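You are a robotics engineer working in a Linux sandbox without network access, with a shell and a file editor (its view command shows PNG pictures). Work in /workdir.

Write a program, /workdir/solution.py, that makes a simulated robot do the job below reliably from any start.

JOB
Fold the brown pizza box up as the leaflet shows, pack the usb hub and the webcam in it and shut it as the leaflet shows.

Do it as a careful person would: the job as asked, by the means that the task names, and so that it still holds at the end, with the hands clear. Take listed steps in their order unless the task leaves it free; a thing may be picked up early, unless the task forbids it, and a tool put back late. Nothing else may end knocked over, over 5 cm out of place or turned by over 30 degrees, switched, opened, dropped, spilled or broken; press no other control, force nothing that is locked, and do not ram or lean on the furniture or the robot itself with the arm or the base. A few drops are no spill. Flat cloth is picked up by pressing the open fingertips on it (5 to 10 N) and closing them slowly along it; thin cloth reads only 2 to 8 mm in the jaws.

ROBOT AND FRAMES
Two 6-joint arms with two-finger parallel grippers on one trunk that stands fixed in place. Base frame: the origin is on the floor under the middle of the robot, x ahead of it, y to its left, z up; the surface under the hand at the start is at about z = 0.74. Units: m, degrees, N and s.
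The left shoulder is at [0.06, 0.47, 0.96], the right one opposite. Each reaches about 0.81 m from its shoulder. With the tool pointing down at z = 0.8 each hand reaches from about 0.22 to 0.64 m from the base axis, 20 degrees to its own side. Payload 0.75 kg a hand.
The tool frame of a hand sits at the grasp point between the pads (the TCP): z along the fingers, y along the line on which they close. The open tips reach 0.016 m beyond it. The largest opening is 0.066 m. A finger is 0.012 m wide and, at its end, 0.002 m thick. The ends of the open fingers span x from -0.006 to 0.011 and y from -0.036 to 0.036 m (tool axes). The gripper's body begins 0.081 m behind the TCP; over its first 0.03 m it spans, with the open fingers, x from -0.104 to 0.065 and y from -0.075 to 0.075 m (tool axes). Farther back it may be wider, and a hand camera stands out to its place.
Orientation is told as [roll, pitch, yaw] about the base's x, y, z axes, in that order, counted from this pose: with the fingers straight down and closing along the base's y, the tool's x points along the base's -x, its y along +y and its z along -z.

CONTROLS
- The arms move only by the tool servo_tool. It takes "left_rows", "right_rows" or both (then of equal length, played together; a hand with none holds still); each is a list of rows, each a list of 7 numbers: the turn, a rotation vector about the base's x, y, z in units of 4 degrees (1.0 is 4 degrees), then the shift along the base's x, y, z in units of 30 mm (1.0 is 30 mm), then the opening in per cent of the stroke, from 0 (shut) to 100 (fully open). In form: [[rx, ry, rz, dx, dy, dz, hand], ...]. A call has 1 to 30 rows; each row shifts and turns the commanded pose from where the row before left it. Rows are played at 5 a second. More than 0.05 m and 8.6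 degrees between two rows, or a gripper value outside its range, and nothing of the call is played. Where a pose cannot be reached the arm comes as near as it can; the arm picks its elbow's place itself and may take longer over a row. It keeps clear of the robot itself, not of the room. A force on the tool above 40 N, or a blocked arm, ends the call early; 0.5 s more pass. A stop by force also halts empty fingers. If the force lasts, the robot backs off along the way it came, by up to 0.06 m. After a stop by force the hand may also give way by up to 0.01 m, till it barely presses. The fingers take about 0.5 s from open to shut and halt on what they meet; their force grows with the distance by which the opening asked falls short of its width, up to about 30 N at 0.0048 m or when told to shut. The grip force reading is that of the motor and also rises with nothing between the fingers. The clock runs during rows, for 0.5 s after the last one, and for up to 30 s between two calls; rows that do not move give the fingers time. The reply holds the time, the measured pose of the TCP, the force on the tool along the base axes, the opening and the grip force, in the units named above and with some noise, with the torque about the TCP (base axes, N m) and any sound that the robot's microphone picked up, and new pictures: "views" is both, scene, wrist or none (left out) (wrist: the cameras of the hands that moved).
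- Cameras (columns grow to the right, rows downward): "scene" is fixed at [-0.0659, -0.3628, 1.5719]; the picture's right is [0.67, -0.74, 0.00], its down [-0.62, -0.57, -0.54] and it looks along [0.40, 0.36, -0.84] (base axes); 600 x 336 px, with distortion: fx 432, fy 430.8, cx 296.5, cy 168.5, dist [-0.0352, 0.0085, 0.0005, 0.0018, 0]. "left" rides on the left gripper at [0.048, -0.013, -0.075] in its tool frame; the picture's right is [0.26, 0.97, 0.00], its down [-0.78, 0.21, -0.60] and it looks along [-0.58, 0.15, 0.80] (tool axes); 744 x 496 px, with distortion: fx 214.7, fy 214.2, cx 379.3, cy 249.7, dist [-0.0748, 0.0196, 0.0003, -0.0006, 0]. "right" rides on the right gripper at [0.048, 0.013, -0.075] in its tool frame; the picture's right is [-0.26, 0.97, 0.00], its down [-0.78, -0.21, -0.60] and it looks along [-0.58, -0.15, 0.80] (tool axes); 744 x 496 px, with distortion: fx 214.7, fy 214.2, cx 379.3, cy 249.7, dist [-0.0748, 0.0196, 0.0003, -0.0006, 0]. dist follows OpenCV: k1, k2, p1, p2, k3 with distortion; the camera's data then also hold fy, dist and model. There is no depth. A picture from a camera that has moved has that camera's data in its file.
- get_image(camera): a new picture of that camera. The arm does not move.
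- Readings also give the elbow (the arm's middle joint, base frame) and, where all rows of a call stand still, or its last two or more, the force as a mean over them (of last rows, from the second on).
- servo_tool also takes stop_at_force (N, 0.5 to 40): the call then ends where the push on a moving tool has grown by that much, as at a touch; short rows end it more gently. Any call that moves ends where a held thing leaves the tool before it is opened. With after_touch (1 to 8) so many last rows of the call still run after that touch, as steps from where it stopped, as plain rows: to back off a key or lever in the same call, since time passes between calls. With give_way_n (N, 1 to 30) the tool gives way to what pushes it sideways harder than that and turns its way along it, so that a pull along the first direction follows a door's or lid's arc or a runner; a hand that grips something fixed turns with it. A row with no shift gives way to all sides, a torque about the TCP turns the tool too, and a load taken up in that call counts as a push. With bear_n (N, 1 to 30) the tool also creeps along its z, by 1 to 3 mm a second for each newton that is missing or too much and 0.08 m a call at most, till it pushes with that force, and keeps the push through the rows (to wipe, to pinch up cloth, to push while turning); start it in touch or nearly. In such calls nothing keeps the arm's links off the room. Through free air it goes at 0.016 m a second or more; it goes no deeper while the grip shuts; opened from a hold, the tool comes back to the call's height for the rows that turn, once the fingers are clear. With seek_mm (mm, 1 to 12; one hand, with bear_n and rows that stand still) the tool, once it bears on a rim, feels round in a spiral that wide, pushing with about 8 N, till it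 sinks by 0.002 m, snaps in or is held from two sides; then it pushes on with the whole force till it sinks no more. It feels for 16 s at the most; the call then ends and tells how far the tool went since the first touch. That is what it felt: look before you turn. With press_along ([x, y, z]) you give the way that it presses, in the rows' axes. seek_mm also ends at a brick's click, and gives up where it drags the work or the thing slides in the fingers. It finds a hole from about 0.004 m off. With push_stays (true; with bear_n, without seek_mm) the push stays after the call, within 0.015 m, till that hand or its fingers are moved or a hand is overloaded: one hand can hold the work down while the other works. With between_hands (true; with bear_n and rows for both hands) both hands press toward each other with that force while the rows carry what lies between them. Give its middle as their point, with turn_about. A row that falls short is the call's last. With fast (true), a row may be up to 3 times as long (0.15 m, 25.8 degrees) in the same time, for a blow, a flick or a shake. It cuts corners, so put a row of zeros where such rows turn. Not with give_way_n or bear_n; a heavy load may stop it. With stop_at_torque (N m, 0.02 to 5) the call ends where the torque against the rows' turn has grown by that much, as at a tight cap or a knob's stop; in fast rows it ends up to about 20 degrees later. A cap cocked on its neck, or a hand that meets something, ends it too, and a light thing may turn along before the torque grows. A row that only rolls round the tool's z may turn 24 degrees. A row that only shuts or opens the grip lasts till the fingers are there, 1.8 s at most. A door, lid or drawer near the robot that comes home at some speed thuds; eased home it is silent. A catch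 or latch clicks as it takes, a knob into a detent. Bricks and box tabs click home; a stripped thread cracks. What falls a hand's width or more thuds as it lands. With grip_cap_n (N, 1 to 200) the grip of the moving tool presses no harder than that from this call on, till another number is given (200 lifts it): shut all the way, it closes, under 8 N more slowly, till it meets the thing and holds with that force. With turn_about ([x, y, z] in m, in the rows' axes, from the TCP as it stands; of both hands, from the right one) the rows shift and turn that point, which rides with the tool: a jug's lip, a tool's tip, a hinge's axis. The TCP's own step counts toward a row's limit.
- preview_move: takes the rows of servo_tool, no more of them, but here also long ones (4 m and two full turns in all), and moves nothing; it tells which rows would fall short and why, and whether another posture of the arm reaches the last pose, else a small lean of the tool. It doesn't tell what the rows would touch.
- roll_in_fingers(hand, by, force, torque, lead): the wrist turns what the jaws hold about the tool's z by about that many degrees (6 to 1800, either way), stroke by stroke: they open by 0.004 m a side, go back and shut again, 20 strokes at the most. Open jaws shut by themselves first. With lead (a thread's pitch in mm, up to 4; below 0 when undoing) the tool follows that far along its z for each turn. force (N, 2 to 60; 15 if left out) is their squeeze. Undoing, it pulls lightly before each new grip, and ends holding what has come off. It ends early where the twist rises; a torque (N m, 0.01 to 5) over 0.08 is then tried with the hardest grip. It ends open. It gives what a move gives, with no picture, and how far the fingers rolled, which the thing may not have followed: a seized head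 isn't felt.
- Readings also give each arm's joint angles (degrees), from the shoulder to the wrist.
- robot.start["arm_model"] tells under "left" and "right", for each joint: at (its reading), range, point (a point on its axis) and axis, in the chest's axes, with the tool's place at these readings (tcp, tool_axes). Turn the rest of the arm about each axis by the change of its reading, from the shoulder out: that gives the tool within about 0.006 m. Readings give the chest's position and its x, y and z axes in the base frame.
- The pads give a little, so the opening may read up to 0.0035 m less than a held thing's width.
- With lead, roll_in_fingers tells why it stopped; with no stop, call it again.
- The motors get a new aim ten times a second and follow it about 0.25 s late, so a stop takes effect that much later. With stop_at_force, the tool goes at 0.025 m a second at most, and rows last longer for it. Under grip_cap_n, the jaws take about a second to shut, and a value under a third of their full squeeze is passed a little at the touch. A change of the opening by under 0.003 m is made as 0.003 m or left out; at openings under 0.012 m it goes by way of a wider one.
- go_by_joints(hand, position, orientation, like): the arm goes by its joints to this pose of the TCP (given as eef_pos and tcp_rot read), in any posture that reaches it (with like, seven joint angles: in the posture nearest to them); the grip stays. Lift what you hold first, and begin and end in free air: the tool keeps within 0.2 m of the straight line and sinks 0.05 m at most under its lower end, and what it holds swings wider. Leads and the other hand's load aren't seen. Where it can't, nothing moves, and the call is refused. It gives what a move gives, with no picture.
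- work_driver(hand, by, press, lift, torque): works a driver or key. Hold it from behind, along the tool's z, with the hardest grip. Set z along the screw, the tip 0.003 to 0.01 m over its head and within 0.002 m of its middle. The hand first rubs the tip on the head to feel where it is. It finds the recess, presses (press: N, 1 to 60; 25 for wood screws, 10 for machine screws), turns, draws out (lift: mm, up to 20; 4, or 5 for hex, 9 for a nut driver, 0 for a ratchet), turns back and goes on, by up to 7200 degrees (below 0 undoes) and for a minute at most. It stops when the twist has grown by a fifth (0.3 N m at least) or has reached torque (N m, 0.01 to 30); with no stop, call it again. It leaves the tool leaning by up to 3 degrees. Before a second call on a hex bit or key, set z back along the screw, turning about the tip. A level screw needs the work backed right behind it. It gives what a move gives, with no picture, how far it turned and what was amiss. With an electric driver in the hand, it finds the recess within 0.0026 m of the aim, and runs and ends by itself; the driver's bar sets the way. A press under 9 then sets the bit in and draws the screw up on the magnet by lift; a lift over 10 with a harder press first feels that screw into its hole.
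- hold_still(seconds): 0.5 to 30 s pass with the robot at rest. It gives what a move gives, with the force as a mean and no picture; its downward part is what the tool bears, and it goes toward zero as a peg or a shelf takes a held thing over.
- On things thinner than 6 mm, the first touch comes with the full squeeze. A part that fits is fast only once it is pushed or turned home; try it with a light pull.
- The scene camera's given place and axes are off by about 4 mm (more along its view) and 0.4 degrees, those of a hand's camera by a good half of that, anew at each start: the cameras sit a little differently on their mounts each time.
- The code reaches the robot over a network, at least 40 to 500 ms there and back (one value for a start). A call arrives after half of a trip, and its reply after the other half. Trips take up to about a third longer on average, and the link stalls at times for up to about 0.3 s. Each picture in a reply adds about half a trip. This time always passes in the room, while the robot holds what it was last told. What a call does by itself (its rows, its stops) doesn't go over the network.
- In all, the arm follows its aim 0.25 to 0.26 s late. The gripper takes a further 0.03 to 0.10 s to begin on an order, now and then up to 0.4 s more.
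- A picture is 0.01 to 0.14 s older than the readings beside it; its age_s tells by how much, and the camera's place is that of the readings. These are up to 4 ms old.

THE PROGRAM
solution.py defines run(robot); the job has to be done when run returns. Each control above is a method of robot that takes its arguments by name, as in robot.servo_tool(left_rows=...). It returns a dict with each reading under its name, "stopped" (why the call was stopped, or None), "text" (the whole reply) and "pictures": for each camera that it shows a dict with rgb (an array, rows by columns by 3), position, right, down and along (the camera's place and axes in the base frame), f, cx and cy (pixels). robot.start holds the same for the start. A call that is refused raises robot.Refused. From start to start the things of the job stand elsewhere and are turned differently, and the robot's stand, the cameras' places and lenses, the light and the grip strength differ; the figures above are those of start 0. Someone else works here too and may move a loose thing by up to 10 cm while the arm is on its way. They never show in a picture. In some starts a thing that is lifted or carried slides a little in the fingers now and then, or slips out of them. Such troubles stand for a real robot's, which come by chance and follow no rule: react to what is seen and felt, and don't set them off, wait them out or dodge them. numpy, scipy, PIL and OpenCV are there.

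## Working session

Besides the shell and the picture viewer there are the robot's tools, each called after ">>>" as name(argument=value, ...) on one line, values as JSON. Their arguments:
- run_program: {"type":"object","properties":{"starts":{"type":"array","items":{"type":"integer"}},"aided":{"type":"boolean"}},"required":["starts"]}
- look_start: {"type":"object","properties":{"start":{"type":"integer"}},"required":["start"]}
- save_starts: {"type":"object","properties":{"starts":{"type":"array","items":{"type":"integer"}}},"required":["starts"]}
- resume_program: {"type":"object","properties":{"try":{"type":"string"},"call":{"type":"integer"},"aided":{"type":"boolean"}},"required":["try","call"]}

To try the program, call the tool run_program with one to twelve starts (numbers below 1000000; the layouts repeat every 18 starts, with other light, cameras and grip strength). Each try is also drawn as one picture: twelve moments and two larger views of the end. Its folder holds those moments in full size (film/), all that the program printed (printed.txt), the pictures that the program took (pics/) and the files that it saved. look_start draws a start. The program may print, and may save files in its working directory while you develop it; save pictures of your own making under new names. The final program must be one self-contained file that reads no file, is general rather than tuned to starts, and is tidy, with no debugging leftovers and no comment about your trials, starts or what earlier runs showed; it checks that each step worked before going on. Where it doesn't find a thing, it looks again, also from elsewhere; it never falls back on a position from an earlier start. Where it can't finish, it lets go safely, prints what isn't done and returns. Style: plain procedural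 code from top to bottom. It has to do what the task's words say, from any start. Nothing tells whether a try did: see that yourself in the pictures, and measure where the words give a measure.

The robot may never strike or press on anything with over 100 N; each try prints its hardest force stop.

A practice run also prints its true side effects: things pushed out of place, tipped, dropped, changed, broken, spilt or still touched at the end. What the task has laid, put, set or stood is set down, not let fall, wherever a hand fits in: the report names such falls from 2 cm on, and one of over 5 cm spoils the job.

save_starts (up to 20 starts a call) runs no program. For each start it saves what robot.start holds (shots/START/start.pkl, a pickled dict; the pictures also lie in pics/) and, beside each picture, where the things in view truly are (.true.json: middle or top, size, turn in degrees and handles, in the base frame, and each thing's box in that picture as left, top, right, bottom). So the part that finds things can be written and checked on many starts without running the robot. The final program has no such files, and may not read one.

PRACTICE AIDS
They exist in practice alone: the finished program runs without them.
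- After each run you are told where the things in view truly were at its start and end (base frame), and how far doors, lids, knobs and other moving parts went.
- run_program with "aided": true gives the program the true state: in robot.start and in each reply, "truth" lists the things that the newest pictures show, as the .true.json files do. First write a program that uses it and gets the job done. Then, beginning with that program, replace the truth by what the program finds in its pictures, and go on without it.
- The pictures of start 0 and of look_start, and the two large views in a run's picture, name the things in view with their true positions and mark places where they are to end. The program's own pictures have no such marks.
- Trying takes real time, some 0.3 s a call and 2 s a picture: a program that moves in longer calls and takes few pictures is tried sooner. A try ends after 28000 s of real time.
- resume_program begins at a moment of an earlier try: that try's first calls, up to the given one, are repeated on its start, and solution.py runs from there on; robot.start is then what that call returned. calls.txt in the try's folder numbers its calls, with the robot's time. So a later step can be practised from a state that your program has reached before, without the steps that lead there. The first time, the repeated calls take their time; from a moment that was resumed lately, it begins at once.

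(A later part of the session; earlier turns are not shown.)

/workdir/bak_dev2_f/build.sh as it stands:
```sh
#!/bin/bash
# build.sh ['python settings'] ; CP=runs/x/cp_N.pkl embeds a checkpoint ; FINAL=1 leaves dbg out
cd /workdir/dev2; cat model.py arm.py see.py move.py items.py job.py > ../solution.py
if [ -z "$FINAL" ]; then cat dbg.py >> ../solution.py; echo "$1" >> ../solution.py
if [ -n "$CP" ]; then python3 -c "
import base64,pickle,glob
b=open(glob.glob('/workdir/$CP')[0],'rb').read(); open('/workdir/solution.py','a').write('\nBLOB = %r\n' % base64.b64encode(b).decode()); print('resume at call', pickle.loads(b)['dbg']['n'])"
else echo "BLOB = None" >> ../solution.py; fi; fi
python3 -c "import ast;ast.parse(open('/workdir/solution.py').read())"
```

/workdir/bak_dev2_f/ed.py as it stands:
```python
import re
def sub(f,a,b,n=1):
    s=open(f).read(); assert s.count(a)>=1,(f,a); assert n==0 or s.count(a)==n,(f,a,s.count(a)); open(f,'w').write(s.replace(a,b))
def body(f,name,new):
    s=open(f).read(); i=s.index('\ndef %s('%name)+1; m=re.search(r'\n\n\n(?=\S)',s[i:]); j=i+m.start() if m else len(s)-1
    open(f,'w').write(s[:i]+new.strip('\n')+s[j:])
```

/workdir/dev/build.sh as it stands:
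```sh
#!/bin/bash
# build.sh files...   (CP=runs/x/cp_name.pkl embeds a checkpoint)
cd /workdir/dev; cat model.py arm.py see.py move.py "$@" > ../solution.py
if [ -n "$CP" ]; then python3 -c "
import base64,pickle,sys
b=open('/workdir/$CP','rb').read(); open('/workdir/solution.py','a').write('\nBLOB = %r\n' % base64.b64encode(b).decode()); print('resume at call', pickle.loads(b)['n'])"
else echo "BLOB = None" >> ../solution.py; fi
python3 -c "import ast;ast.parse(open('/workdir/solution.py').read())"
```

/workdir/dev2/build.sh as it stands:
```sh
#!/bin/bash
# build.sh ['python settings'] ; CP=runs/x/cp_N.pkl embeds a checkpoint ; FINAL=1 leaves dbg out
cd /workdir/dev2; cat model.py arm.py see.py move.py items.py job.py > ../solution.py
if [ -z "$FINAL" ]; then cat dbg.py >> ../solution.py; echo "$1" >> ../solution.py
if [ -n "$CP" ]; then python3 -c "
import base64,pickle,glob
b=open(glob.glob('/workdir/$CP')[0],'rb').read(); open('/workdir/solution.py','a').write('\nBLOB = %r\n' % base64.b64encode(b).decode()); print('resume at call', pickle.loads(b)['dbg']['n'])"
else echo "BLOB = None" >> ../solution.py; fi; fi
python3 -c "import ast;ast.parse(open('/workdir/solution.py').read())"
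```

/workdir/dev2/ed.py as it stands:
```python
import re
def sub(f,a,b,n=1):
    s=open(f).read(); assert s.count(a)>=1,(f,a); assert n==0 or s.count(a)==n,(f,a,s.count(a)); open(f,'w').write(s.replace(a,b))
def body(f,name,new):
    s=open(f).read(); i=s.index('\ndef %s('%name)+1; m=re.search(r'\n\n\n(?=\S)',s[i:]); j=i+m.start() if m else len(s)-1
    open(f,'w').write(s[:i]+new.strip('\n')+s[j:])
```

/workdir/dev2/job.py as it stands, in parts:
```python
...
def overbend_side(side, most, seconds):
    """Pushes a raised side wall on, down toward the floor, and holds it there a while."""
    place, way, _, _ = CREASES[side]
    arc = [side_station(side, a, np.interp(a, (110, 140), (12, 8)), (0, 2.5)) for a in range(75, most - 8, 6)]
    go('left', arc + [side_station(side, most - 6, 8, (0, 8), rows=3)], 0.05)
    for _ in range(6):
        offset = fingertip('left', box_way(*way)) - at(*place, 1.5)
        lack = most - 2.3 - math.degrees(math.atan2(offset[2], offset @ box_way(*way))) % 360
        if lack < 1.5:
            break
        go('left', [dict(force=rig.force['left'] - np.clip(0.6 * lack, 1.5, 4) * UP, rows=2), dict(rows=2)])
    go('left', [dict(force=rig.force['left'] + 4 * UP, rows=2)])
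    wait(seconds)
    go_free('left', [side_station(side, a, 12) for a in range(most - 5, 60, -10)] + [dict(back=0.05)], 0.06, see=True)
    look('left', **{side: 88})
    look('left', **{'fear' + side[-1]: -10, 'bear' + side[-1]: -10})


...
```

```bash
cd /workdir/dev2; sed -n 305,402p job.py; diff ../bak_dev2_f/job.py job.py
```

```text
    (s, e), side = ear_signs(ear), 'side' + ear[-1]
    for attempt in range(5):
        if fold(ear) > (76 if e < 0 else 88.5 - 2 * attempt):
            return
        aim_at(hand, lambda: ear_start(ear), STROKE, 0.06)
        look(hand, **{ear: fold(ear)})
        go(hand, [ear_start(ear)] + [ear_station(ear, a) for a in [*np.arange(min(fold(ear), 60) - 7, 162, 11), 162]] + [dict(rows=2)])
        lag = np.clip(aimed_tip(hand)[0] - tip_now(hand)[0], -0.008, 0.008) * (1, 1, 0)
        go(hand, [dict(shift=lag, rows=2), dict(rows=4 + 3 * e + 6 * attempt)])
        home = [ear_station(ear, angle) for angle in range(147, 55, -15)] + [dict(back=0.06)]
        nudge = [pose(s * x, e * 50, z, (0, EAR_LEAN[e]), (0, 1), (s, 0), 50) for x, z in ((100, 65), (100, 36), (79, 36), (94, 36), (94, 70))]
        go_free(hand, home + nudge[:3] + [dict(rows=3)] * (e < 0) + nudge[3:], 0.08, see=True)
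        look(hand, **{side: 87, ear: 85})
    raise Trouble('an ear does not stay folded')


def tuck_front_ears():
    hold_down('left', -15, 55, 42)
    slide('left', SPOTS['front'])
    tuck_ear('right', 'fear+')
    tuck_ear('right', 'fear-')


def tuck_back_ears():
    hold_tray('front', 28, 18)
    tuck_ear('left', 'bear+')
    tuck_ear('left', 'bear-')


# ---------------------------------------------------------------- the front wall


def curl():
    return fold('top') + fold('inner')


def on_inner_wall(front, curled, radius):
    """A point (Y, Z) on the outer face of the inner wall, with the front wall and its roll folded by these angles."""
    wall, top, inner = (heading(180 - angle) for angle in (front, front + min(0.8 * curled, 90), front + curled))
    return (-81.5, 1.5) + 51.1 * wall + 6.7 * top + radius * inner + 1.5 * heading(270 - front - curled)


def front_station(point, lean, gap, finger, **more):
    """The right hand with its near (-1) or far (+1) fingertip at a point (Y, Z) before the front wall."""
    return pose(-4, *point, (0, -lean), (1, 0), (0, finger), gap, **more)


def raise_front():
    """Slips the near fingertip under the inner wall, and lifts it and the front wall on the ramp of its pad."""
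    ramp, edge = heading(125), on_inner_wall(fold('front'), curl(), 48.7)
    slack = min((edge[1] - 2.5) / ramp[1], 20)
    start = front_station(edge - slack * ramp - (10, 0), 30, 46, -1)
    settle('right', start, box_way(0, -0.006, 0.002))
    path = [front_station(on_inner_wall(f, curl() + 0.3 * f, 48.7) - slack * ramp + (2, 0), 30, 46, -1) for f in range(0, 81, 8)]
    go('right', [start] + path + [dict(rows=3)], 0.05)
    go_free('right', path[:4:-1] + [dict(shift=box_way(0, -0.025)), dict(back=0.03)], 0.08, see=True)
    look('right', front=40, top=4, inner=10)


def roll_station(curled):
    """The far fingertip on the inner wall, and from a curl of 60 degrees on the near one behind the front wall.

    The fingertip starts near the creases and draws outward, so that the top's crease bends before the inner wall's."""
    point, lean = on_inner_wall(89, curled, np.interp(curled, (40, 130), (22, 42))), np.interp(curled, (60, 100, 150), (35, 24, 0))
    gap = np.clip((point[0] - np.interp(curled, (50, 85, 130), (-98, -88, -85))) / math.cos(math.radians(lean)), 0, STROKE)
    return front_station(point, lean, gap, 1, force=(0, *(np.maximum(heading(curled), 0) * (3, -3))))


def seat_tabs():
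    """Pinches the rolled wall, eases the grip and draws the inner layer down till the tabs click into their slots."""
    go('right', [front_station((-78, 11), 0, 0, 1, force=NO_FORCE, rows=3), dict(rows=3)], 0.04)
    for out, down in ((10, 10), (12, 14), (14, 17)):
        if opening('right') > 11 and not rig.clicked:
            go('right', [dict(force=5 * UP, grip=0, rows=3), dict(rows=3)])
        for force in (box_way(0, -out), box_way(0, -out, -down)):
            if not rig.clicked:
                go('right', [dict(force=force, grip=8.3, rows=3), dict(rows=2)])
    leave_wall()
    loosen(BOX, (0.005, 0.005, 1))
    if rig.clicked:
        doubt([slot('front'), slot('top'), slot('inner')], 1, (90, 81, 98))
        look('right')
    else:
        go_free('right', [dict(shift=box_way(0, -0.05, 0.02))], see=True)
        look(*ERRORS, front=90, top=82, inner=98)


def roll_front():
    """The far fingertip rolls the inner wall over and down while the near one backs the front wall."""
    front, curled = fold('front'), curl()
    if curled > 55:
        path = [front_station(on_inner_wall(f, 72, 42), 35, STROKE, 1) for f in np.linspace(min(front, 60) - 8, 89, 7)]
        path += [roll_station(c) for c in (80, 90, 100)]
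    else:
        path = [front_station(on_inner_wall(front, curled, 24) - (28, 0), 35, 0, 1)]
        path += [front_station(on_inner_wall(f, curled, 22), 35, 0, 1) for f in np.linspace(front, 89, 7)]
        path += [roll_station(c) for c in np.arange(100, curled + 5, -10)[::-1]]
    approach('right', path[0], path[0]['grip'], back=0.04)
37,38c37,40
<     """The path of a hand that presses on the blank and takes it to a goal; a pull toward the shoulder lifts the hand, and a push digs it in."""
<     tip = aimed_tip(hand)[0]
---
>     """The path of a hand that presses on the blank and takes it to a goal.
> 
>     A pull toward the shoulder lifts the hand; a push away from it, or the way that the fingers point, digs it in."""
>     tip, R = aimed_tip(hand)
41c43
<     force = lead - (rig.press[hand] + lead @ inward / np.linalg.norm(inward)) * UP
---
>     force = lead - (rig.press[hand] + lead @ inward / np.linalg.norm(inward) - np.clip(3 * lead @ R[:, 2], 0, 4)) * UP
242,243c244,247
<     for attempt in range(7):
<         if fold(side) > 82:
---
>     """A side wall that leans outward would hold its front ear too high for the front wall to roll over it."""
>     most = 151
>     for _ in range(8):
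>         if fold(side) > 86 - (most > 154):
251c255,256
<             overbend_side(side, 149, 10 + 3 * attempt)
---
>             overbend_side(side, most, 10)
>             most = min(most + 2, 157)
260c265
<         if fold(side) < 82:
---
>         if fold(side) < 84:
311c316
<         go_free(hand, home + nudge, 0.08, see=True)
---
>         go_free(hand, home + nudge[:3] + [dict(rows=3)] * (e < 0) + nudge[3:], 0.08, see=True)
```

```bash
cd /workdir/dev2; cat see.py
```

```text
# ---------------------------------------------------------------- pictures


def project(cam, points):
    d = np.asarray(points, float) - cam['position']
    z = d @ cam['along']
    x, y = d @ cam['right'] / np.maximum(z, 1e-4), d @ cam['down'] / np.maximum(z, 1e-4)
    k1, k2, p1, p2, k3 = cam['dist']
    r2 = np.minimum(x * x + y * y, 9)
    s = 1 + r2 * (k1 + r2 * (k2 + r2 * k3))
    u = x * s + 2 * p1 * x * y + p2 * (r2 + 2 * x * x)
    v = y * s + 2 * p2 * x * y + p1 * (r2 + 2 * y * y)
    uv = np.stack([cam['f'] * u + cam['cx'], cam['fy'] * v + cam['cy']], -1)
    return np.where(((z < 0.005) | (r2 >= 9))[..., None], -1e4, uv)


def rays_of(cam, uv):
    K = np.array([[cam['f'], 0, cam['cx']], [0, cam['fy'], cam['cy']], [0, 0, 1.0]])
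    xy = cv2.undistortPointsIter(np.asarray(uv, float).reshape(-1, 1, 2), K, np.asarray(cam['dist'], float), None, None,
                                 (cv2.TERM_CRITERIA_COUNT, 12, 0)).reshape(-1, 2)
    return xy[:, :1] * cam['right'] + xy[:, 1:] * cam['down'] + cam['along']


def sample(image, uv):
    flat = uv.reshape(-1, uv.shape[-2], 2).astype(np.float32)
    out = cv2.remap(image, flat[..., 0], flat[..., 1], cv2.INTER_LINEAR, borderMode=cv2.BORDER_CONSTANT, borderValue=0)
    return out.reshape(uv.shape[:-1])


def pixel_grid(cam, step):
    rows, columns = cam['rgb'].shape[:2]
    return np.mgrid[2:columns:step, 2:rows:step].reshape(2, -1).T


def on_plane(cam, uv, height):
    """Where the rays through these pixels come down to a height."""
    rays = rays_of(cam, uv)
    return cam['position'] + rays * ((height - cam['position'][2]) / np.minimum(rays[:, 2:], -1e-3))


def table_colour(cam):
    """The colour of the bright parts of the table before the robot."""
    uv = pixel_grid(cam, 5)
    spot = on_plane(cam, uv, TABLE)
    near = (spot[:, 0] > 0.15) & (spot[:, 0] < 0.65) & (np.abs(spot[:, 1] - 0.1) < 0.5)
    colour = cv2.blur(cam['rgb'], (5, 5))[uv[:, 1], uv[:, 0]][near | (near.sum() < 500)].astype(float) + 1
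    return np.median(colour[colour[:, 2] >= np.percentile(colour[:, 2], 85)], 0)


def true_camera(view):
    """The camera as estimated; 'levers' tells how each of its errors turns and shifts it."""
    e = world.x[ERRORS[view['name']]]
    if view['name'] == 'scene':
        place, axes = view['position'] + e[3:], from_rotvec(e[:3]) @ np.array([view['right'], view['down'], view['along']]).T
        levers = np.eye(6)
    else:
        p, R, J = true_tool(view['name'], view['q'])
        place, axes = p + R @ (view['mount'][:, 0] + e[15:18]), R @ from_rotvec(e[12:15]) @ view['mount'][:, 1:]
        eye, none, shoulder = np.eye(3), np.zeros((3, 3)), rig.arms[view['name']].points[1]
        levers = np.block([[J[3:], eye, none, R, none, eye, none],
                           [J[:3] + np.cross(J[3:].T, place - p).T, np.cross(eye, place - shoulder).T, eye, none, R,
                            np.cross(eye, place - p).T, eye]])
    return dict(view, position=place, right=axes[:, 0], down=axes[:, 1], along=axes[:, 2], levers=levers)


def robot_mask(view):
    """The pixels of a picture that the robot's own hands, arms and platform may cover."""
    cam, (rows, columns) = true_camera(view), view['light'].shape
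    platform = (on_plane(cam, pixel_grid(cam, 4), PLATFORM[1])[:, 0] < PLATFORM[0]) & (cam['position'][2] > PLATFORM[1])
    mask = cv2.resize(platform.reshape(-1, len(range(2, rows, 4))).T.astype(np.uint8), (columns, rows))
    cube = np.array(block(-0.04, 0.04, -0.04, 0.04, -0.04, 0.04))
    for hand in HANDS:
        q = read_joints(hand)
        (p, R, _), joints = true_tool(hand, q), forward(hand, q)[3]
        parts = [p + part @ R.T for part in hand_parts(opening(hand))]
        links = [np.r_[joints[a] + cube, joints[b] + cube] for a, b in ((1, 2), (2, 4))]
        for part in parts[:6] if hand == view['name'] else parts + links:
            uv = project(cam, np.concatenate([part + t * (part[:, None] - part) for t in (0.0, 0.15, 0.3, 0.5)]).reshape(-1, 3))
            if np.sum(uv[:, 0] > -1e4) > 2:
                cv2.fillConvexPoly(mask, cv2.convexHull(uv[uv[:, 0] > -1e4].astype(np.int32)), 1)
    return cv2.dilate(mask, np.ones((7, 7))) > 0


def cardness(tint, light):
    """+1 on card, -1 on bright grey, 0 where it is too dark to tell."""
    return np.clip((tint / (light + 2) - 0.2) / 0.12, -1, 1) * np.clip((light - 30) / 14, 0, 1)


def prepare(name, cam):
    """A camera's picture with maps of how light and how brown each pixel is, and of what the robot leaves open."""
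    rgb = cv2.GaussianBlur(cam['rgb'].astype(np.float32), (0, 0), 0.8) * (190 / world.white[name]).astype(np.float32)
    view = dict(cam, name=name, balanced=rgb, tint=rgb[..., 0] - rgb[..., 2], light=rgb.mean(2))
    if name in HANDS:
        p, R = read_pose(name)
        view['q'] = read_joints(name)
        view['mount'] = R.T @ np.array([cam['position'] - p, cam['right'], cam['down'], cam['along']]).T
    card = cardness(view['tint'], view['light'])
    view['open'] = (~robot_mask(view) | (card > 0.9)).astype(np.float32)
    view['card'] = card * view['open']
    return view


def views_of(*cameras):
    """The pictures of the last reply, and new ones where it has none."""
    pictures = dict(rig.reply.get('pictures') or {})
    for name in cameras:
        if name not in pictures:
            pictures.update(rig.robot.get_image(camera=name)['pictures'])
    rig.reply = dict(rig.reply, pictures=pictures)
    return [prepare(name, pictures[name]) for name in cameras]


FINGER_OUTLINE = np.array([(-12.57, 2.87, -19), (-0.79, -0.23, 15.52), (9.0, 0.2, 16.56), (16.27, 15.09, -19)]) / 1000


def seat_camera(view):
    """Finds how a hand's camera sits on its mount from the outline of the open fingers in its picture."""
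    shares = (np.linspace(0.05, 0.9, 12), np.linspace(0.25, 0.75, 5), np.linspace(0.1, 0.95, 12))
    half_gap = opening(view['name']) / 2000
    half = np.array([(a + (b - a) * t + (0, half_gap, 0), (b - a) / np.linalg.norm(b - a))
                     for a, b, ts in zip(FINGER_OUTLINE, FINGER_OUTLINE[1:], shares) for t in ts])
    points, along = np.r_[half, half * (1, -1, 1)].transpose(1, 0, 2)
    middles = np.sign(points) * (0, half_gap + 0.003, 0) + (0.004, 0, 0)
    spread, e = HAND_SPREAD[12:18], np.zeros(6)

    def pixels(e, points):
        right, down, ahead = (from_rotvec(e[:3]) @ view['mount'][:, 1:]).T
        return project(dict(view, position=view['mount'][:, 0] + e[3:], right=right, down=down, along=ahead), points)
    for reach in (14, 10, 6, 4, 3, 3):
        uv = pixels(e, points)
        normal = (pixels(e, points + 0.001 * along) - uv)[:, ::-1] * (1, -1)
        normal *= (np.sign(np.sum((uv - pixels(e, middles)) * normal, 1)) / np.linalg.norm(normal, axis=1))[:, None]
        offsets = np.arange(-reach, reach + 0.1, 0.25)
        light = sample(view['light'], uv[:, None] + normal[:, None] * offsets[:, None])
        rise = light[:, 4:] - light[:, :-4]
        J = np.stack([np.sum((pixels(e + 1e-5 * k, points) - uv) * normal, 1) / 1e-5 for k in np.eye(6)], 1)
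        miss = offsets[2:-2][rise.argmax(1)]
        offset, sure = miss + J @ e, np.clip((rise.max(1) - 4) / 8, 0, 1)
        for scale in (reach, reach / 2, max(reach / 4, 0.7)):
            weight = sure / (1 + (miss / scale) ** 2) ** 2
            cov = np.linalg.inv(np.diag(spread ** -2.0) + J.T @ (J * weight[:, None]))
            e = cov @ (J.T @ (weight * offset))
            miss = offset - J @ e
    if np.sum(sure * (np.abs(miss) < 1)) > 0.4 * len(points):
        index = np.arange(12, 18) + ERRORS[view['name']].start
        doubt(index, 0, e)
        world.cov[np.ix_(index, index)] = cov


# ---------------------------------------------------------------- fitting the box's model to pictures

KIND_WEIGHT = np.array([1.0, 0.5, 0.3])
LOST = 0.55


def visible_edges(cam, frames):
    """The model's edge points that this camera sees: panel, place, pixel, outward normal, kind and pixels per mm.

    Kind 0 stands against something else than card, 1 against card, and 2 is a crease that is nearly flat."""
    Rs, ps = frames
    R, eye = Rs[EDGE_PANEL], cam['position']
    mid = ps[EDGE_PANEL] + np.einsum('nij,nj->ni', R[:, :, :2], EDGE_PLACE)
    along = np.einsum('nij,nj->ni', R[:, :, :2], EDGE_ALONG)
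    face = R[:, :, 2] * np.sign(np.einsum('ni,ni->n', R[:, :, 2], eye - mid))[:, None]
    out = np.cross(along, R[:, :, 2])
    crease = EDGE_ACROSS >= 0
    shows_cut = (np.einsum('ni,ni->n', out, eye - mid) > 0) & ~crease
    point = mid + face * np.where(shows_cut, -CARD / 2, CARD / 2)[:, None]
    uv = project(cam, point)
    tangent = project(cam, point + 0.001 * along) - uv
    size = np.linalg.norm(tangent, axis=1)
    normal = np.c_[tangent[:, 1], -tangent[:, 0]] / np.maximum(size, 1e-6)[:, None]
    normal *= np.sign(np.einsum('ni,ni->n', normal, project(cam, point + 0.001 * out) - uv) + 1e-12)[:, None]
    clear = sample(cam['open'], uv[:, None] + normal[:, None] * np.array([-4, 4])[:, None]).min(1) > 0.9
    index = np.flatnonzero(clear & (size > 0.15) & (size < 20))
    if len(index) == 0:
        return index, point[index], uv[index], normal[index], index, size[index]
    first, reach = cast(frames, eye, mid[index] - 0.0015 * out[index] - eye)
    shown = (first == EDGE_PANEL[index]) | ((1 - reach) * np.linalg.norm(mid[index] - eye, axis=1) < 0.0025)
    beyond, _ = cast(frames, eye, rays_of(cam, uv[index] + 3 * normal[index]))
    bend = np.einsum('ni,ni->n', R[index, :, 2], Rs[EDGE_ACROSS[index], :, 2])
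    kind = np.where(beyond < 0, 0, np.where(crease[index] & (bend > 0.95), 2, 1))
    twice = crease[index] & (beyond == EDGE_ACROSS[index]) & (EDGE_ACROSS[index] > EDGE_PANEL[index])
    keep = shown & ~twice
    index = index[keep]
    return EDGE_PANEL[index], point[index], uv[index], normal[index], kind[keep], size[index]


def edge_strength(view, uv, normal, kind, reach):
    """How much the picture looks like each edge, at each whole pixel along its normal."""
    offsets = np.arange(-reach - 4, reach + 5)
    tangent = np.c_[-normal[:, 1], normal[:, 0]]
    spots = uv[:, None, None] + normal[:, None, None] * offsets[:, None] + tangent[:, None, None] * np.array([-2, 0, 2])[:, None, None]
    tint, light, clear = (sample(view[name], spots).mean(1) for name in ('tint', 'light', 'open'))

    def near(a, shift):
        return a[:, 4 + shift:5 + shift + 2 * reach]
    card = cardness(tint, light) * (clear > 0.9)
    inner, outer = (near(card, -3) + near(card, -4)) / 2, np.minimum.reduce([near(card, k) for k in (2, 3, 4)])
    against_table = (near(tint, -1) - near(tint, 1)) / (0.2 * near(light, -3) + 4) * np.clip(inner * 2, 0, 1) * np.clip(-outer * 2, 0, 1)
    both = np.clip(2 * np.minimum(near(card, -3), near(card, 3)), 0, 1)
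    against_card = np.abs(near(light, -1) - near(light, 1)) / (0.1 * near(light, 0) + 3) * both
    line = (np.minimum(near(light, -4), near(light, 4)) - near(light, 0)) / (0.08 * near(light, 0) + 2) * both
    return np.choose(kind[:, None], [against_table, against_card, line])


def match_edges(cam, frames, reach):
    """The visible edge points, with how far along its normal the picture has each of them, and how surely.

    Points that fall on each other, as those of a panel seen edge-on do, share their weight."""
    panel, point, uv, normal, kind, size = visible_edges(cam, frames)
    across, along = (way @ uv.T - np.sum(way * uv, 1)[:, None] for way in (normal, normal[:, ::-1] * (1, -1)))
    weight = KIND_WEIGHT[kind] / np.sum((np.abs(across) < 3) & (np.abs(along) < 2.5 * size), 1)
    offset = sure = np.zeros(0)
    if len(panel):
        strength = edge_strength(cam, uv, normal, kind, reach + 1)
        offsets = np.arange(-reach, reach + 1)
        peaks = (strength[:, 1:-1] >= strength[:, :-2]) & (strength[:, 1:-1] >= strength[:, 2:])
        best = (np.minimum(strength[:, 1:-1], 1) * peaks * (1 - 0.5 * np.abs(offsets) / reach)).argmax(1)
        rows = np.arange(len(best))
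        a, b, c = strength[rows, best], strength[rows, best + 1], strength[rows, best + 2]
        offset = offsets[best] + np.clip(0.5 * (a - c) / np.minimum(a - 2 * b + c, -1e-6), -0.5, 0.5)
        sure = np.clip((b - 0.25) / 0.4, 0, 1) * peaks[rows, best]
    return SimpleNamespace(panel=panel, point=point, uv=uv, normal=normal, kind=kind, weight=weight, offset=offset, sure=sure)


def edge_slopes(cam, frames, edges):
    """How each edge point moves along its normal with each entry of the estimate."""
    Rs, ps = frames
    axes = np.array([R @ (*PANELS[hinge][2], 0) for hinge, R in zip(HINGES, Rs[1:])])
    pivots = np.array([p + R @ (*PANELS[hinge][1], 0) / 1000 for hinge, R, p in zip(HINGES, Rs[1:], ps[1:])])
    point = edges.point
    pull = np.stack([np.einsum('ni,ni->n', project(cam, point + 1e-4 * e) - edges.uv, edges.normal) / 1e-4 for e in np.eye(3)], 1)
    J = np.zeros((len(point), len(world.x)))
    J[:, :2] = pull[:, :2]
    J[:, 2] = np.radians(np.cross(point - (*world.x[:2], 0), pull)[:, 2])
    J[:, FOLDS] = np.radians(np.einsum('nhi,hi->nh', np.cross(point[:, None] - pivots, pull[:, None]), axes)) * CARRIES[edges.panel]
    J[:, ERRORS[cam['name']]] = -np.c_[np.cross(point - cam['position'], pull), pull] @ cam['levers']
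    return J


def fit(views, reaches, guess=None, without=()):
    """Moves the estimate till the model's edges, but for those on some hinges, lie on the pictures'. Gives its covariance."""
    prior, used = world.x.copy(), ~CARRIES[:, [HINGES.index(hinge) for hinge in without]].any(1)
    world.x = world.x if guess is None else guess
    for reach in reaches:
        frames, blocks = frames_now(), []
        for cam in map(true_camera, views):
            edges = match_edges(cam, frames, reach)
            trust = edges.weight * np.array([1, reach <= 8, reach <= 4])[edges.kind] * used[edges.panel]
            blocks.append((edge_slopes(cam, frames, edges), edges.offset, edges.sure * trust))
        J, miss, sure = (np.concatenate(b) for b in zip(*blocks))
        offset = miss + J @ (world.x - prior)
        for scale in (reach, reach / 2, reach / 4, max(reach / 6, 0.8)):
            weight = sure / (1 + (miss / scale) ** 2) ** 2 / (1 + reach / 3) ** 2
            cov = np.linalg.solve(np.eye(len(prior)) + world.cov @ (J.T @ (J * weight[:, None])), world.cov)
            change = cov @ (J.T @ (weight * offset))
            miss = offset - J @ change
        world.x = prior + change
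    return (cov + cov.T) / 2


def coloured_rays(cam, step=8):
    """Rays through the pixels that are clearly card or clearly not, and what each counts when the model covers it."""
    uv = pixel_grid(cam, step)
    card = cam['card'][uv[:, 1], uv[:, 0]]
    return rays_of(cam, uv[np.abs(card) > 0.3]), card[np.abs(card) > 0.3] * step ** 2 / 90


def scan(views, expected):
    """Tries these folds together and one by one, from flat to beyond what is expected, and keeps what the pictures show."""
    cams = [true_camera(view) for view in views]
    rays = [coloured_rays(cam) for cam in cams]
    hoped = np.array(list(expected.values()), float)

    def score(angles):
        frames = frames_now(**dict(zip(expected, angles)))
        if np.min(frames[1][EDGE_PANEL, 2] + np.einsum('ni,ni->n', frames[0][EDGE_PANEL, 2, :2], EDGE_PLACE)) < TABLE - 0.004:
            return -np.inf
        total = -np.sum(np.minimum(((angles - hoped) / 6) ** 2, 6 + np.abs(angles - hoped) / 15))
        for cam, (ray, worth) in zip(cams, rays):
            edges = match_edges(cam, frames, 4)
            total += worth @ (cast(frames, cam['position'], ray)[0] >= 0)
            total += edges.weight @ (edges.sure * (1 - np.abs(edges.offset) / 8) - 0.3)
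        return total
    best = max([hoped * t for t in (np.arange(1.2, -0.01, -0.05) if len(hoped) > 1 else [1])], key=score)
    for unit, hinge in list(zip(np.eye(len(hoped)), expected)) * min(len(hoped), 2):
        lowest = -75 if 'ear' in hinge and expected[hinge] < 20 else -9
        highest = min(expected[hinge] + 15 + 2.5 * math.sqrt(world.cov[slot(hinge), slot(hinge)]), 112)
        best = max([best] + [best + unit * (a - best @ unit) for a in np.arange(highest, lowest, -3)], key=score)
        if PANELS[hinge][0] in expected and 'ear' not in hinge:
            trade = 1.25 * unit - np.eye(len(hoped))[list(expected).index(PANELS[hinge][0])]
            best = max([best + a * trade for a in range(-21, 22, 3)], key=score)
    doubt([slot(hinge) for hinge in expected], 3, best)


def table_map(view, image, height=TABLE, step=0.004):
    """An image laid onto a level plane; rows run along x from 0, columns along y from -0.5."""
    x, y = np.mgrid[0:0.8:step, -0.5:0.7:step]
    return sample(image, project(true_camera(view), np.stack([x, y, np.full_like(x, height)], -1)))


def find_box(views, yaws):
    """Slides and turns the box's outline over the brown on the table; gives the share that fits, and x, y and yaw."""
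    step, half, found = 0.004, 95, []
    maps = [cv2.copyMakeBorder(table_map(view, view['card']), half, half, half, half, cv2.BORDER_CONSTANT, value=0) for view in views]
    for yaw in yaws:
        frames, score = panel_frames((*world.x[:2], yaw), dict(zip(HINGES, world.x[FOLDS]))), 0
        for view, seen in zip(views, maps):
            eye, inside = true_camera(view)['position'], np.zeros((2 * half + 1, 2 * half + 1), np.float32)
            for name, R, p in zip(NAMES, *frames):
                corners = p + np.array(PANELS[name][3]) / 1000 @ R[:, :2].T - eye
                shadow = eye + corners * (eye[2] - TABLE) / np.maximum(-corners[:, 2:], 0.02)
                cv2.fillPoly(inside, [np.round((shadow[:, 1::-1] - world.x[1::-1]) / step + half).astype(np.int32)], 1)
            shape = 2 * inside - cv2.dilate(inside, np.ones((9, 9)))
            score = score + cv2.matchTemplate(seen, shape, cv2.TM_CCORR) / np.abs(shape).sum()
        i, j = np.unravel_index(score.argmax(), score.shape)
        found.append((score[i, j], (i * step, j * step - 0.5, yaw)))
    return max(found)


def agreement(views):
    """The share of the model's outline that the pictures bear out, and how many of its points they show."""
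    edges = [match_edges(true_camera(view), frames_now(), 3) for view in views]
    agrees = np.concatenate([(e.sure * (np.abs(e.offset) < 2.5))[e.kind == 0] for e in edges])
    return agrees.sum() / max(len(agrees), 1), len(agrees)


def estimate(views, moved=None, searched=False, **expected):
    """Updates the estimate from pictures, given where the box and some folds are expected."""
    loosen(BOX, (0.002, 0.002, 1))
    loosen(FOLDS, np.where(np.abs(world.x[FOLDS]) > 2, 1.0, 0.1))
    if moved is not None:
        doubt(BOX, (0.008, 0.008, 4), moved)
    for view in views:
        if view['name'] in HANDS:
            doubt(np.arange(18, 24) + ERRORS[view['name']].start, HAND_SPREAD[18:], 0)
    world.x[[slot(hinge) for hinge in expected]] = list(expected.values())
    prior, guess = world.x.copy(), None
    if searched:
        guess = prior.copy()
        guess[BOX] = find_box(views, prior[2] + np.arange(-45, 46, 3))[1]
    if expected:
        fit(views, (16, 10, 6, 4), guess, without=expected)
        scan(views, expected)
        prior[[slot(hinge) for hinge in expected]] = [fold(hinge) for hinge in expected]
        guess, world.x = world.x, prior
    world.cov = fit(views, (10, 6, 4, 3, 3) if expected else (16, 10, 6, 4, 3, 3), guess)
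    return agreement(views)


def look(*cameras, moved=None, **expected):
    """Measures the box, and searches for it where it is not at its place. Gives the views."""
    views, before = views_of(*cameras), (world.x.copy(), world.cov.copy())
    share, count = estimate(views, moved, **expected)
    if share > LOST or count < 25:
        return views
    views = views_of(*{*cameras, 'scene'})
    world.x, world.cov = before[0].copy(), before[1].copy()
    stayed = estimate(views, moved, **expected)[0], world.x, world.cov
    world.x, world.cov = before
    doubt(BOX, (0.1, 0.1, 30), moved)
    if estimate(views, searched=True, **expected)[0] < stayed[0] + 0.1:
        world.x, world.cov = stayed[1:]
    return views
```

```bash
cd /workdir/dev2; cat dbg.py; cat ../rl.py | head -80; ls ../runs | tail -12
```

```text
# ================================================================ development only
import pickle, zlib, base64, traceback, time, sys
DBG = SimpleNamespace(n=0, looks=0, truth={}, last={}, log=[], start=None, depth=0, post=None, step=0, stale=set(), cpu=0)
PARTS = {'front wall': 'front', 'wall top': 'top', 'inner wall': 'inner', 'back wall': 'back', 'lid': 'lid', 'lid flap': 'flap',
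         'right side': 'side+', 'left side': 'side-', 'right front ear': 'fear+', 'left front ear': 'fear-',
         'right back ear': 'bear+', 'left back ear': 'bear-', 'right lid wing': 'wing+', 'left lid wing': 'wing-'}


def fmt(a, d=1):
    return '(' + ' '.join('%.*f' % (d, v) for v in a) + ')'


def in_box(p):
    return yawed(world.x[2]).T @ (p - at(0, 0, 0)) * 1000


def true_state(reply):
    out, t = {}, reply.get('truth') or []
    for thing in (t['things'] if isinstance(t, dict) else t):
        n = thing['name'][16:]
        if thing['name'].startswith('brown pizza box') and n in PARTS: out[PARTS[n]] = thing['now']
        if thing['name'] in ITEMS: out[thing['name']] = (*thing['centre'], thing['yaw'], thing.get('tilt', 0))
        if thing['name'] == 'brown pizza box': out['box'] = (*thing['centre'], thing['yaw'], thing['tilt'])
    return out


def where():
    return '/'.join(f.name for f in traceback.extract_stack() if f.name in globals() and f.name not in ('run', 'persist', 'where', 'play', 'go', 'go_free', 'estimate', 'look', 'job', 'approach', 'hover', 'spot_item', 'go_both', 'main'))[-46:]


class Counted:
    def __init__(self, robot):
        self.robot, self.start, self.Refused = robot, robot.start, robot.Refused
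        DBG.truth = true_state(robot.start)

    def __getattr__(self, name):
        def call(**kw):
            try:
                r = getattr(self.robot, name)(**kw)
            except self.Refused as e:
                print('!! refused', str(e)[:200]); raise
            DBG.n += 1
            if name != 'get_image': DBG.truth = {}
            if r.get('pictures'): DBG.truth = dict(DBG.truth, **true_state(r))
            if name != 'get_image':
                DBG.log.append(dict(kind='move', call=DBG.n, where=where(), reply={k: v for k, v in r.items() if k not in ('pictures', 'truth')}, x=world.x.copy(),
                                    hands={h: dict(aim=rig.aim[h], force=rig.force[h], grip=rig.grip[h]) for h in HANDS if h + '_rows' in kw}))
                if r.get('stopped') and 'left the tool' not in r['stopped']: pass
                for l in r['text'].split('\n'):
                    if 'heard' in l and ('thud' in l or VERBOSE): print('   #%d' % DBG.n, l[:100])
            return r
        return call


def slim(views):
    return [dict({k: w for k, w in v.items() if k not in ('rgb', 'balanced', 'tint', 'light', 'open', 'card', 'q', 'mount')}, crc=zlib.crc32(np.ascontiguousarray(v['rgb']).tobytes())) for v in views]


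def readings():
    return {k: v for k, v in rig.reply.items() if k not in ('pictures', 'truth', 'text')}


_estimate, _look, _spot_item, _back_off, _persist = estimate, look, spot_item, back_off, persist


def estimate(views, moved=None, searched=False, **expected):
    before, t0 = (world.x.copy(), world.cov.copy()), time.process_time()
    result = _estimate(views, moved, searched, **expected)
    DBG.looks += 1; DBG.cpu += time.process_time() - t0
    DBG.log.append(dict(kind='look', call=DBG.n, n=DBG.looks, where=where(), before=before, x=world.x.copy(), truth=DBG.truth, views=slim(views), reply=readings(),
                        args=dict(moved=moved, searched=searched, **expected), result=result))
    if result[0] <= LOST and result[1] >= 25 or searched and DBG.step: print(' ? #%d L%d %s %s share %.2f/%d%s' % (DBG.n, DBG.looks, where()[-16:], ''.join(v['name'][0] for v in views), *result, ' searched' * searched))
    return result


def look(*cameras, moved=None, **expected):
    views = _look(*cameras, moved=moved, **expected)
    t, notes = DBG.truth, []
    for h in HINGES:
        if h in t and h in expected and abs(t[h] - fold(h)) > (5 if h != 'top' else 9) or h in t and abs(t[h] - fold(h)) > 12:
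            if abs(DBG.last.get(h, 0) - (t[h] - fold(h))) > 8 and not ('ear' in h and t[h] < 0): notes.append('%s %.0f T%.0f%s' % (h, fold(h), t[h], '' if h in expected else '~'))
            DBG.last[h] = t[h] - fold(h)
            if GUARD and abs(t[h] - fold(h)) > GUARD: doubt(slot(h), 1.5, t[h])
        elif h in t: DBG.last[h] = 0
    if 'box' in t and (np.hypot(*(world.x[:2] - t['box'][:2])) > 0.018 or abs(world.x[2] - t['box'][3]) > 3 or t['box'][4] > 2):
        notes.append('box %s TRUE %s' % (fmt(world.x[:3] * (1000, 1000, 1), 0), fmt(np.array(t['box']) * (1000, 1000, 1000, 1, 1), 0)))
        if GUARD and np.hypot(*(world.x[:2] - t['box'][:2])) > 0.02: doubt(BOX, (0.003, 0.003, 1), (*t['box'][:2], t['box'][3]))
    if notes: print(' ! #%d L%d %s %s' % (DBG.n, DBG.looks, where().split('/')[-1], '; '.join(notes)))
    if VERBOSE and expected: print('   #%d L%d %s %s' % (DBG.n, DBG.looks, where()[-20:], ' '.join('%s %.0f/%.0f' % (h, fold(h), t.get(h, np.nan)) for h in expected)))
    return views


def spot_item(view, name, near=None):
    spot, t = _spot_item(view, name, near), DBG.truth.get(name)
    DBG.log.append(dict(kind='item', call=DBG.n, where=where(), name=name, x=world.x.copy(), truth=DBG.truth, views=slim([view]), reply=readings(), spot=spot, near=near))
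    if t and spot is not None and (np.hypot(*(spot[:2] - t[:2])) > 0.02 or abs((spot[2] - t[3] + 90) % 180 - 90) > 6 or t[4] > 3) or VERBOSE > 1:
        print(' ! #%d %s %s %s TRUE %s' % (DBG.n, name, view['name'], None if spot is None else fmt(spot * (1000, 1000, 1), 0), t and fmt(np.array(t) * (1000, 1000, 1000, 1, 1), 0)))
    return spot


def back_off():
    print('!! #%d TROUBLE' % DBG.n, str(sys.exc_info()[1])[:100], '@', '/'.join(f.name for f in traceback.extract_tb(sys.exc_info()[2]))[-70:])
    if STOP_AT_TROUBLE: raise SystemExit
    _back_off()


def checkpoint(name):
    state = dict(dbg={k: getattr(DBG, k) for k in ('n', 'looks', 'start', 'step')}, world=vars(world),
                 rig={k: v for k, v in vars(rig).items() if k not in ('robot', 'reply', 'arms')}, reply=readings())
    pickle.dump(state, open('cp_%s.pkl' % name, 'wb'))


def persist(step, hinges):
    DBG.step = [s[1] for s in STEPS].index(step)
    checkpoint(DBG.step); n, k = DBG.n, len(DBG.log)
    if DBG.step > LAST_STEP: raise SystemExit
    _persist(step, hinges)
    seen = {}
    for e in DBG.log[k:]:
        if e['kind'] == 'look': seen.update(e['truth'])
    pries = sum(1 for e in DBG.log[k:] if e['kind'] == 'look' and e['where'].endswith('start_fold') and not e['args']['searched'])
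    print('%d %s #%d-%d %s%s' % (DBG.step, step.__name__[:9], n, DBG.n, ' '.join('%s %.0f/%.0f' % (h, fold(h), seen.get(h, np.nan)) for h in hinges), ' pries %d' % pries if pries else ''))


job = run


def run(robot):
    try:
        if BLOB:
            state = pickle.loads(base64.b64decode(BLOB))
            vars(DBG).update(state['dbg']); vars(world).update(state['world']); vars(rig).update(state['rig'])
            rig.arms = {h: read_chain(DBG.start, h) for h in HANDS}
            rig.robot, rig.reply = Counted(robot), dict(state['reply'], **{k: v for k, v in robot.start.items() if k != 'pictures'})
            for _, step, hinges in STEPS[DBG.step:]: persist(step, hinges)
        else:
            DBG.start = {k: robot.start[k] for k in ('arm_model', 'chest position', 'chest axes')}
            job(Counted(robot))
    except SystemExit:
        pass
    except Exception:
        print(traceback.format_exc()[-900:])
    print('cpu %.0f of %.0f' % (DBG.cpu, time.process_time()))
    pickle.dump(dict(start=DBG.start, log=DBG.log, white=world.white), open('log.pkl', 'wb'))


GUARD, VERBOSE, STOP_AT_TROUBLE, LAST_STEP = 8, 0, False, 99
089_start111
090_start111
090_start120
090_start122
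090_start124
091_start122
092_start111
092_start122
092_start124
092_start125
092_start73
092_start91cat: ../rl.py: No such file or directory
```

```bash
cd /workdir/dev2; cp -r ../dev2 ../bak_dev2_g; python3 - <<'E'
from ed import *
sub('job.py', "{'fear' + side[-1]: -10, 'bear' + side[-1]: -10}", "{'fear' + side[-1]: -20, 'bear' + side[-1]: -20}")
E
./build.sh 'GUARD=0; STOP_AT_TROUBLE=False'
```

```text
(no output)
```

>>> run_program(starts=[126,127,128,129,130,131,132,133,134], aided=true)

```text
start 126: the program ran to its end; ended at 829 s after 251 calls; force stops 0; side effects: none; picture: runs/093_start126/film.png
truly, at the start (base frame, m): brown pizza box middle [0.353, 0.105, 0.741], turned -13.0 degrees; usb hub middle [0.315, -0.263, 0.748], turned 147.0 degrees; brown pizza box inside top [0.353, 0.106, 0.743], turned -13.0 degrees; webcam middle [0.358, -0.188, 0.749], turned -3.0 degrees; hard disk middle [0.405, -0.348, 0.789], turned -90.0 degrees; hard disk middle [0.405, -0.392, 0.789], turned -90.0 degrees; memory module middle [0.288, -0.348, 0.769], turned -90.0 degrees; slotted holder middle [0.338, -0.37, 0.754], turned -90.0 degrees; memory module middle [0.288, -0.392, 0.769], turned -90.0 degrees; wireless card middle [0.225, -0.37, 0.77], turned -90.0 degrees; brown pizza box left side middle [0.248, 0.128, 0.741], turned to -0.0 degrees (shut 90.0, open 0.0); brown pizza box left front ear middle [0.225, 0.024, 0.741], turned to -0.0 degrees (shut 90.0, open 0.0); brown pizza box inner wall middle [0.316, -0.056, 0.741], turned to -0.0 degrees (shut 90.0, open 0.0); brown pizza box front wall middle [0.329, 0.0, 0.741], turned to -0.0 degrees (shut 90.0, open 0.0); brown pizza box wall top middle [0.323, -0.028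, 0.741], turned to -0.0 degrees (shut 90.0, open 0.0); brown pizza box right front ear middle [0.433, -0.024, 0.741], turned to -0.0 degrees (shut 90.0, open 0.0)
truly, at the end (base frame, m): brown pizza box inside top [0.352, 0.042, 0.743], turned 1.0 degrees; hard disk middle [0.405, -0.348, 0.789], turned -90.0 degrees; memory module middle [0.288, -0.348, 0.769], turned -90.0 degrees; hard disk middle [0.405, -0.392, 0.789], turned -90.0 degrees; memory module middle [0.288, -0.392, 0.769], turned -90.0 degrees; wireless card middle [0.225, -0.37, 0.77], turned -90.0 degrees; slotted holder middle [0.338, -0.37, 0.754], turned -90.0 degrees; brown pizza box wall top middle [0.353, -0.038, 0.793], turned to 84.6 degrees (shut 90.0, open 0.0); brown pizza box front wall middle [0.353, -0.041, 0.767], turned to 89.5 degrees (shut 90.0, open 0.0); brown pizza box lid flap middle [0.353, -0.03, 0.774], turned to 88.2 degrees (shut 90.0, open 0.0); brown pizza box inner wall middle [0.353, -0.034, 0.768], turned to 94.5 degrees (shut 90.0, open 0.0); brown pizza box lid middle [0.352, 0.048, 0.794], turned to 91.4 degrees (shut 90.0, open 0.0); heat sink middle [0.217, -0.49, 0.753], turned -90.0 degrees; brown pizza box left lid wing middle [0.276, 0.043, 0.774], turned to 92.1 degrees (shut 90.0, open 0.0); brown pizza box left side middle [0.27, 0.039, 0.767], turned to 89.6 degrees (shut 90.0, open 0.0); brown pizza box right side middle [0.433, 0.042, 0.767], turned to 90.4 degrees (shut 90.0, open 0.0)
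truly, parts that move: brown pizza box left side turns from 90 (shut) to 0 (open) degrees: -0 at the start, -0 to 146.9 on the way, 89.6 at the end; brown pizza box left front ear turns from 90 (shut) to 0 (open) degrees: -0 at the start, -27.9 to 161.1 on the way, 89.6 at the end; brown pizza box inner wall turns from 90 (shut) to 0 (open) degrees: -0 at the start, -0 to 110.5 on the way, 94.5 at the end; brown pizza box front wall turns from 90 (shut) to 0 (open) degrees: -0 at the start, -0.2 to 90.5 on the way, 89.5 at the end; brown pizza box wall top turns from 90 (shut) to 0 (open) degrees: -0 at the start, -0.2 to 98.3 on the way, 84.6 at the end; brown pizza box right front ear turns from 90 (shut) to 0 (open) degrees: -0 at the start, -64 to 160.1 on the way, 89.9 at the end; brown pizza box right side turns from 90 (shut) to 0 (open) degrees: -0 at the start, -0 to 156.4 on the way, 90.4 at the end; brown pizza box back wall turns from 90 (shut) to 0 (open) degrees: -0 at the start, -0.4 to 90.6 on the way, 87.5 at the end
0 survey #0-4 
1 make_room #4-6 
2 raise_sid #6-59 side+ 92/91 side- 88/87 pries 2
3 tuck_fron #59-76 fear+ 87/87 fear- 86/87
4 fold_fron #76-124 front 91/90 top 81/80 inner 98/99 pries 3
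5 tuck_back #124-137 bear+ 90/90 bear- 92/94
6 raise_lid #137-168 back 37/6 lid 3/2 pries 1
7 pack #168-187 
8 fold_wing #187-229 back 22/25 lid 33/29 wing+ 93/92 wing- 92/92 flap 60/64
 ? #242 L86 er_lid/tuck_flap r share 0.02/72
 ? #243 L87 er_lid/tuck_flap sr share 0.50/232
 ? #243 L88 er_lid/tuck_flap sr share 0.92/195 searched
9 shut_lid #229-250 back 86/88 lid 91/91 flap 88/88
The box is folded, packed and shut.
cpu 129 of 156

start 127: the program ran to its end; ended at 828 s after 256 calls; force stops 0; side effects: none; picture: runs/093_start127/film.png
truly, at the start (base frame, m): brown pizza box middle [0.391, 0.166, 0.741], turned -5.0 degrees; usb hub middle [0.425, -0.124, 0.748], turned -62.0 degrees; brown pizza box inside top [0.391, 0.168, 0.743], turned -5.0 degrees; webcam middle [0.338, -0.114, 0.749], turned -91.0 degrees; brown pizza box inner wall middle [0.376, 0.002, 0.741], turned to -0.0 degrees (shut 90.0, open 0.0); brown pizza box wall top middle [0.379, 0.03, 0.741], turned to -0.0 degrees (shut 90.0, open 0.0); brown pizza box front wall middle [0.381, 0.059, 0.741], turned to -0.0 degrees (shut 90.0, open 0.0); brown pizza box left front ear middle [0.275, 0.068, 0.741], turned to -0.0 degrees (shut 90.0, open 0.0); brown pizza box right front ear middle [0.488, 0.049, 0.741], turned to -0.0 degrees (shut 90.0, open 0.0); memory module middle [0.338, -0.298, 0.769], turned -90.0 degrees; hard disk middle [0.455, -0.298, 0.789], turned -90.0 degrees; wireless card middle [0.275, -0.32, 0.77], turned -90.0 degrees; brown pizza box left side middle [0.284, 0.175, 0.741], turned to -0.0 degrees (shut 90.0, open 0.0); slotted holder middle [0.387, -0.32, 0.754], turned -90.0 degrees; memory module middle [0.338, -0.342, 0.769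], turned -90.0 degrees; brown pizza box left back ear middle [0.293, 0.282, 0.741], turned to 0.0 degrees (shut 90.0, open 0.0)
truly, at the end (base frame, m): brown pizza box inside top [0.351, 0.048, 0.743], turned 1.0 degrees; memory module middle [0.338, -0.298, 0.769], turned -90.0 degrees; wireless card middle [0.275, -0.32, 0.77], turned -90.0 degrees; memory module middle [0.338, -0.342, 0.769], turned -90.0 degrees; hard disk middle [0.455, -0.298, 0.789], turned -90.0 degrees; hard disk middle [0.455, -0.342, 0.789], turned -90.0 degrees; slotted holder middle [0.387, -0.32, 0.754], turned -90.0 degrees; brown pizza box wall top middle [0.352, -0.032, 0.793], turned to 82.5 degrees (shut 90.0, open 0.0); brown pizza box front wall middle [0.353, -0.036, 0.767], turned to 89.5 degrees (shut 90.0, open 0.0); brown pizza box left front ear middle [0.3, -0.033, 0.767], turned to 89.6 degrees (shut 90.0, open 0.0); brown pizza box inner wall middle [0.352, -0.029, 0.768], turned to 96.6 degrees (shut 90.0, open 0.0); brown pizza box lid flap middle [0.352, -0.024, 0.771], turned to 87.3 degrees (shut 90.0, open 0.0); heat sink middle [0.267, -0.44, 0.753], turned -90.0 degrees; brown pizza box lid middle [0.351, 0.053, 0.792], turned to 92.4 degrees (shut 90.0, open 0.0); brown pizza box left lid wing middle [0.274, 0.048, 0.773], turned to 91.5 degrees (shut 90.0, open 0.0); brown pizza box left side middle [0.269, 0.044, 0.767], turned to 89.6 degrees (shut 90.0, open 0.0)
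truly, parts that move: brown pizza box inner wall turns from 90 (shut) to 0 (open) degrees: -0 at the start, -0 to 109.6 on the way, 96.6 at the end; brown pizza box wall top turns from 90 (shut) to 0 (open) degrees: -0 at the start, -0 to 98.2 on the way, 82.5 at the end; brown pizza box front wall turns from 90 (shut) to 0 (open) degrees: -0 at the start, -0.2 to 90.5 on the way, 89.5 at the end; brown pizza box left front ear turns from 90 (shut) to 0 (open) degrees: -0 at the start, -37 to 159.6 on the way, 89.6 at the end; brown pizza box right front ear turns from 90 (shut) to 0 (open) degrees: -0 at the start, -50.9 to 162.1 on the way, 89.6 at the end; brown pizza box left side turns from 90 (shut) to 0 (open) degrees: -0 at the start, -0 to 148.8 on the way, 89.6 at the end; brown pizza box left back ear turns from 90 (shut) to 0 (open) degrees: 0 at the start, -36.9 to 168.7 on the way, 91 at the end; brown pizza box back wall turns from 90 (shut) to 0 (open) degrees: -0 at the start, -0.5 to 90.6 on the way, 87.7 at the end
0 survey #0-4 
 ? #28 L8 make_room/bring r share 0.54/47
 ? #29 L10 make_room/bring rs share 0.88/273 searched
1 make_room #4-29 
2 raise_sid #29-77 side+ 92/90 side- 89/89 pries 2
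3 tuck_fron #77-94 fear+ 87/87 fear- 86/87
4 fold_fron #94-121 front 91/90 top 82/81 inner 99/98 pries 1
5 tuck_back #121-135 bear+ 89/90 bear- 92/94
 ? #141 L57 _tray/place_tray r share 0.46/26
 ? #142 L59 _tray/place_tray rs share 0.85/138 searched
 ? #143 L60 _tray/place_tray r share 0.47/26
 ? #144 L62 _tray/place_tray rs share 0.86/136 searched
6 raise_lid #135-170 back 35/6 lid 7/5 pries 1
7 pack #170-193 
8 fold_wing #193-235 back 22/23 lid 30/29 wing+ 94/92 wing- 92/92 flap 63/63
9 shut_lid #235-255 back 87/88 lid 92/92 flap 88/87
The box is folded, packed and shut.
cpu 127 of 165

start 128: the program ran to its end; ended at 865 s after 266 calls; force stops 0; side effects: none; picture: runs/093_start128/film.png
truly, at the start (base frame, m): brown pizza box middle [0.356, 0.144, 0.741], turned 30.0 degrees; usb hub middle [0.488, -0.127, 0.748], turned 148.0 degrees; brown pizza box inside top [0.355, 0.145, 0.743], turned 30.0 degrees; webcam middle [0.314, -0.104, 0.749], turned -5.0 degrees; brown pizza box left side middle [0.263, 0.09, 0.741], turned to 0.0 degrees (shut 90.0, open 0.0); brown pizza box back wall middle [0.302, 0.237, 0.741], turned to -0.0 degrees (shut 90.0, open 0.0); brown pizza box left back ear middle [0.21, 0.183, 0.741], turned to 0.0 degrees (shut 90.0, open 0.0); brown pizza box front wall middle [0.409, 0.051, 0.741], turned to -0.0 degrees (shut 90.0, open 0.0); brown pizza box right side middle [0.449, 0.197, 0.741], turned to -0.0 degrees (shut 90.0, open 0.0); brown pizza box left front ear middle [0.316, -0.003, 0.741], turned to -0.0 degrees (shut 90.0, open 0.0); memory module middle [0.388, -0.298, 0.769], turned -90.0 degrees; brown pizza box wall top middle [0.424, 0.026, 0.741], turned to -0.0 degrees (shut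 90.0, open 0.0); brown pizza box right back ear middle [0.395, 0.29, 0.741], turned to 0.0 degrees (shut 90.0, open 0.0); wireless card middle [0.325, -0.32, 0.77], turned -90.0 degrees; brown pizza box inner wall middle [0.438, 0.001, 0.741], turned to -0.0 degrees (shut 90.0, open 0.0); brown pizza box right front ear middle [0.502, 0.104, 0.741], turned to -0.0 degrees (shut 90.0, open 0.0)
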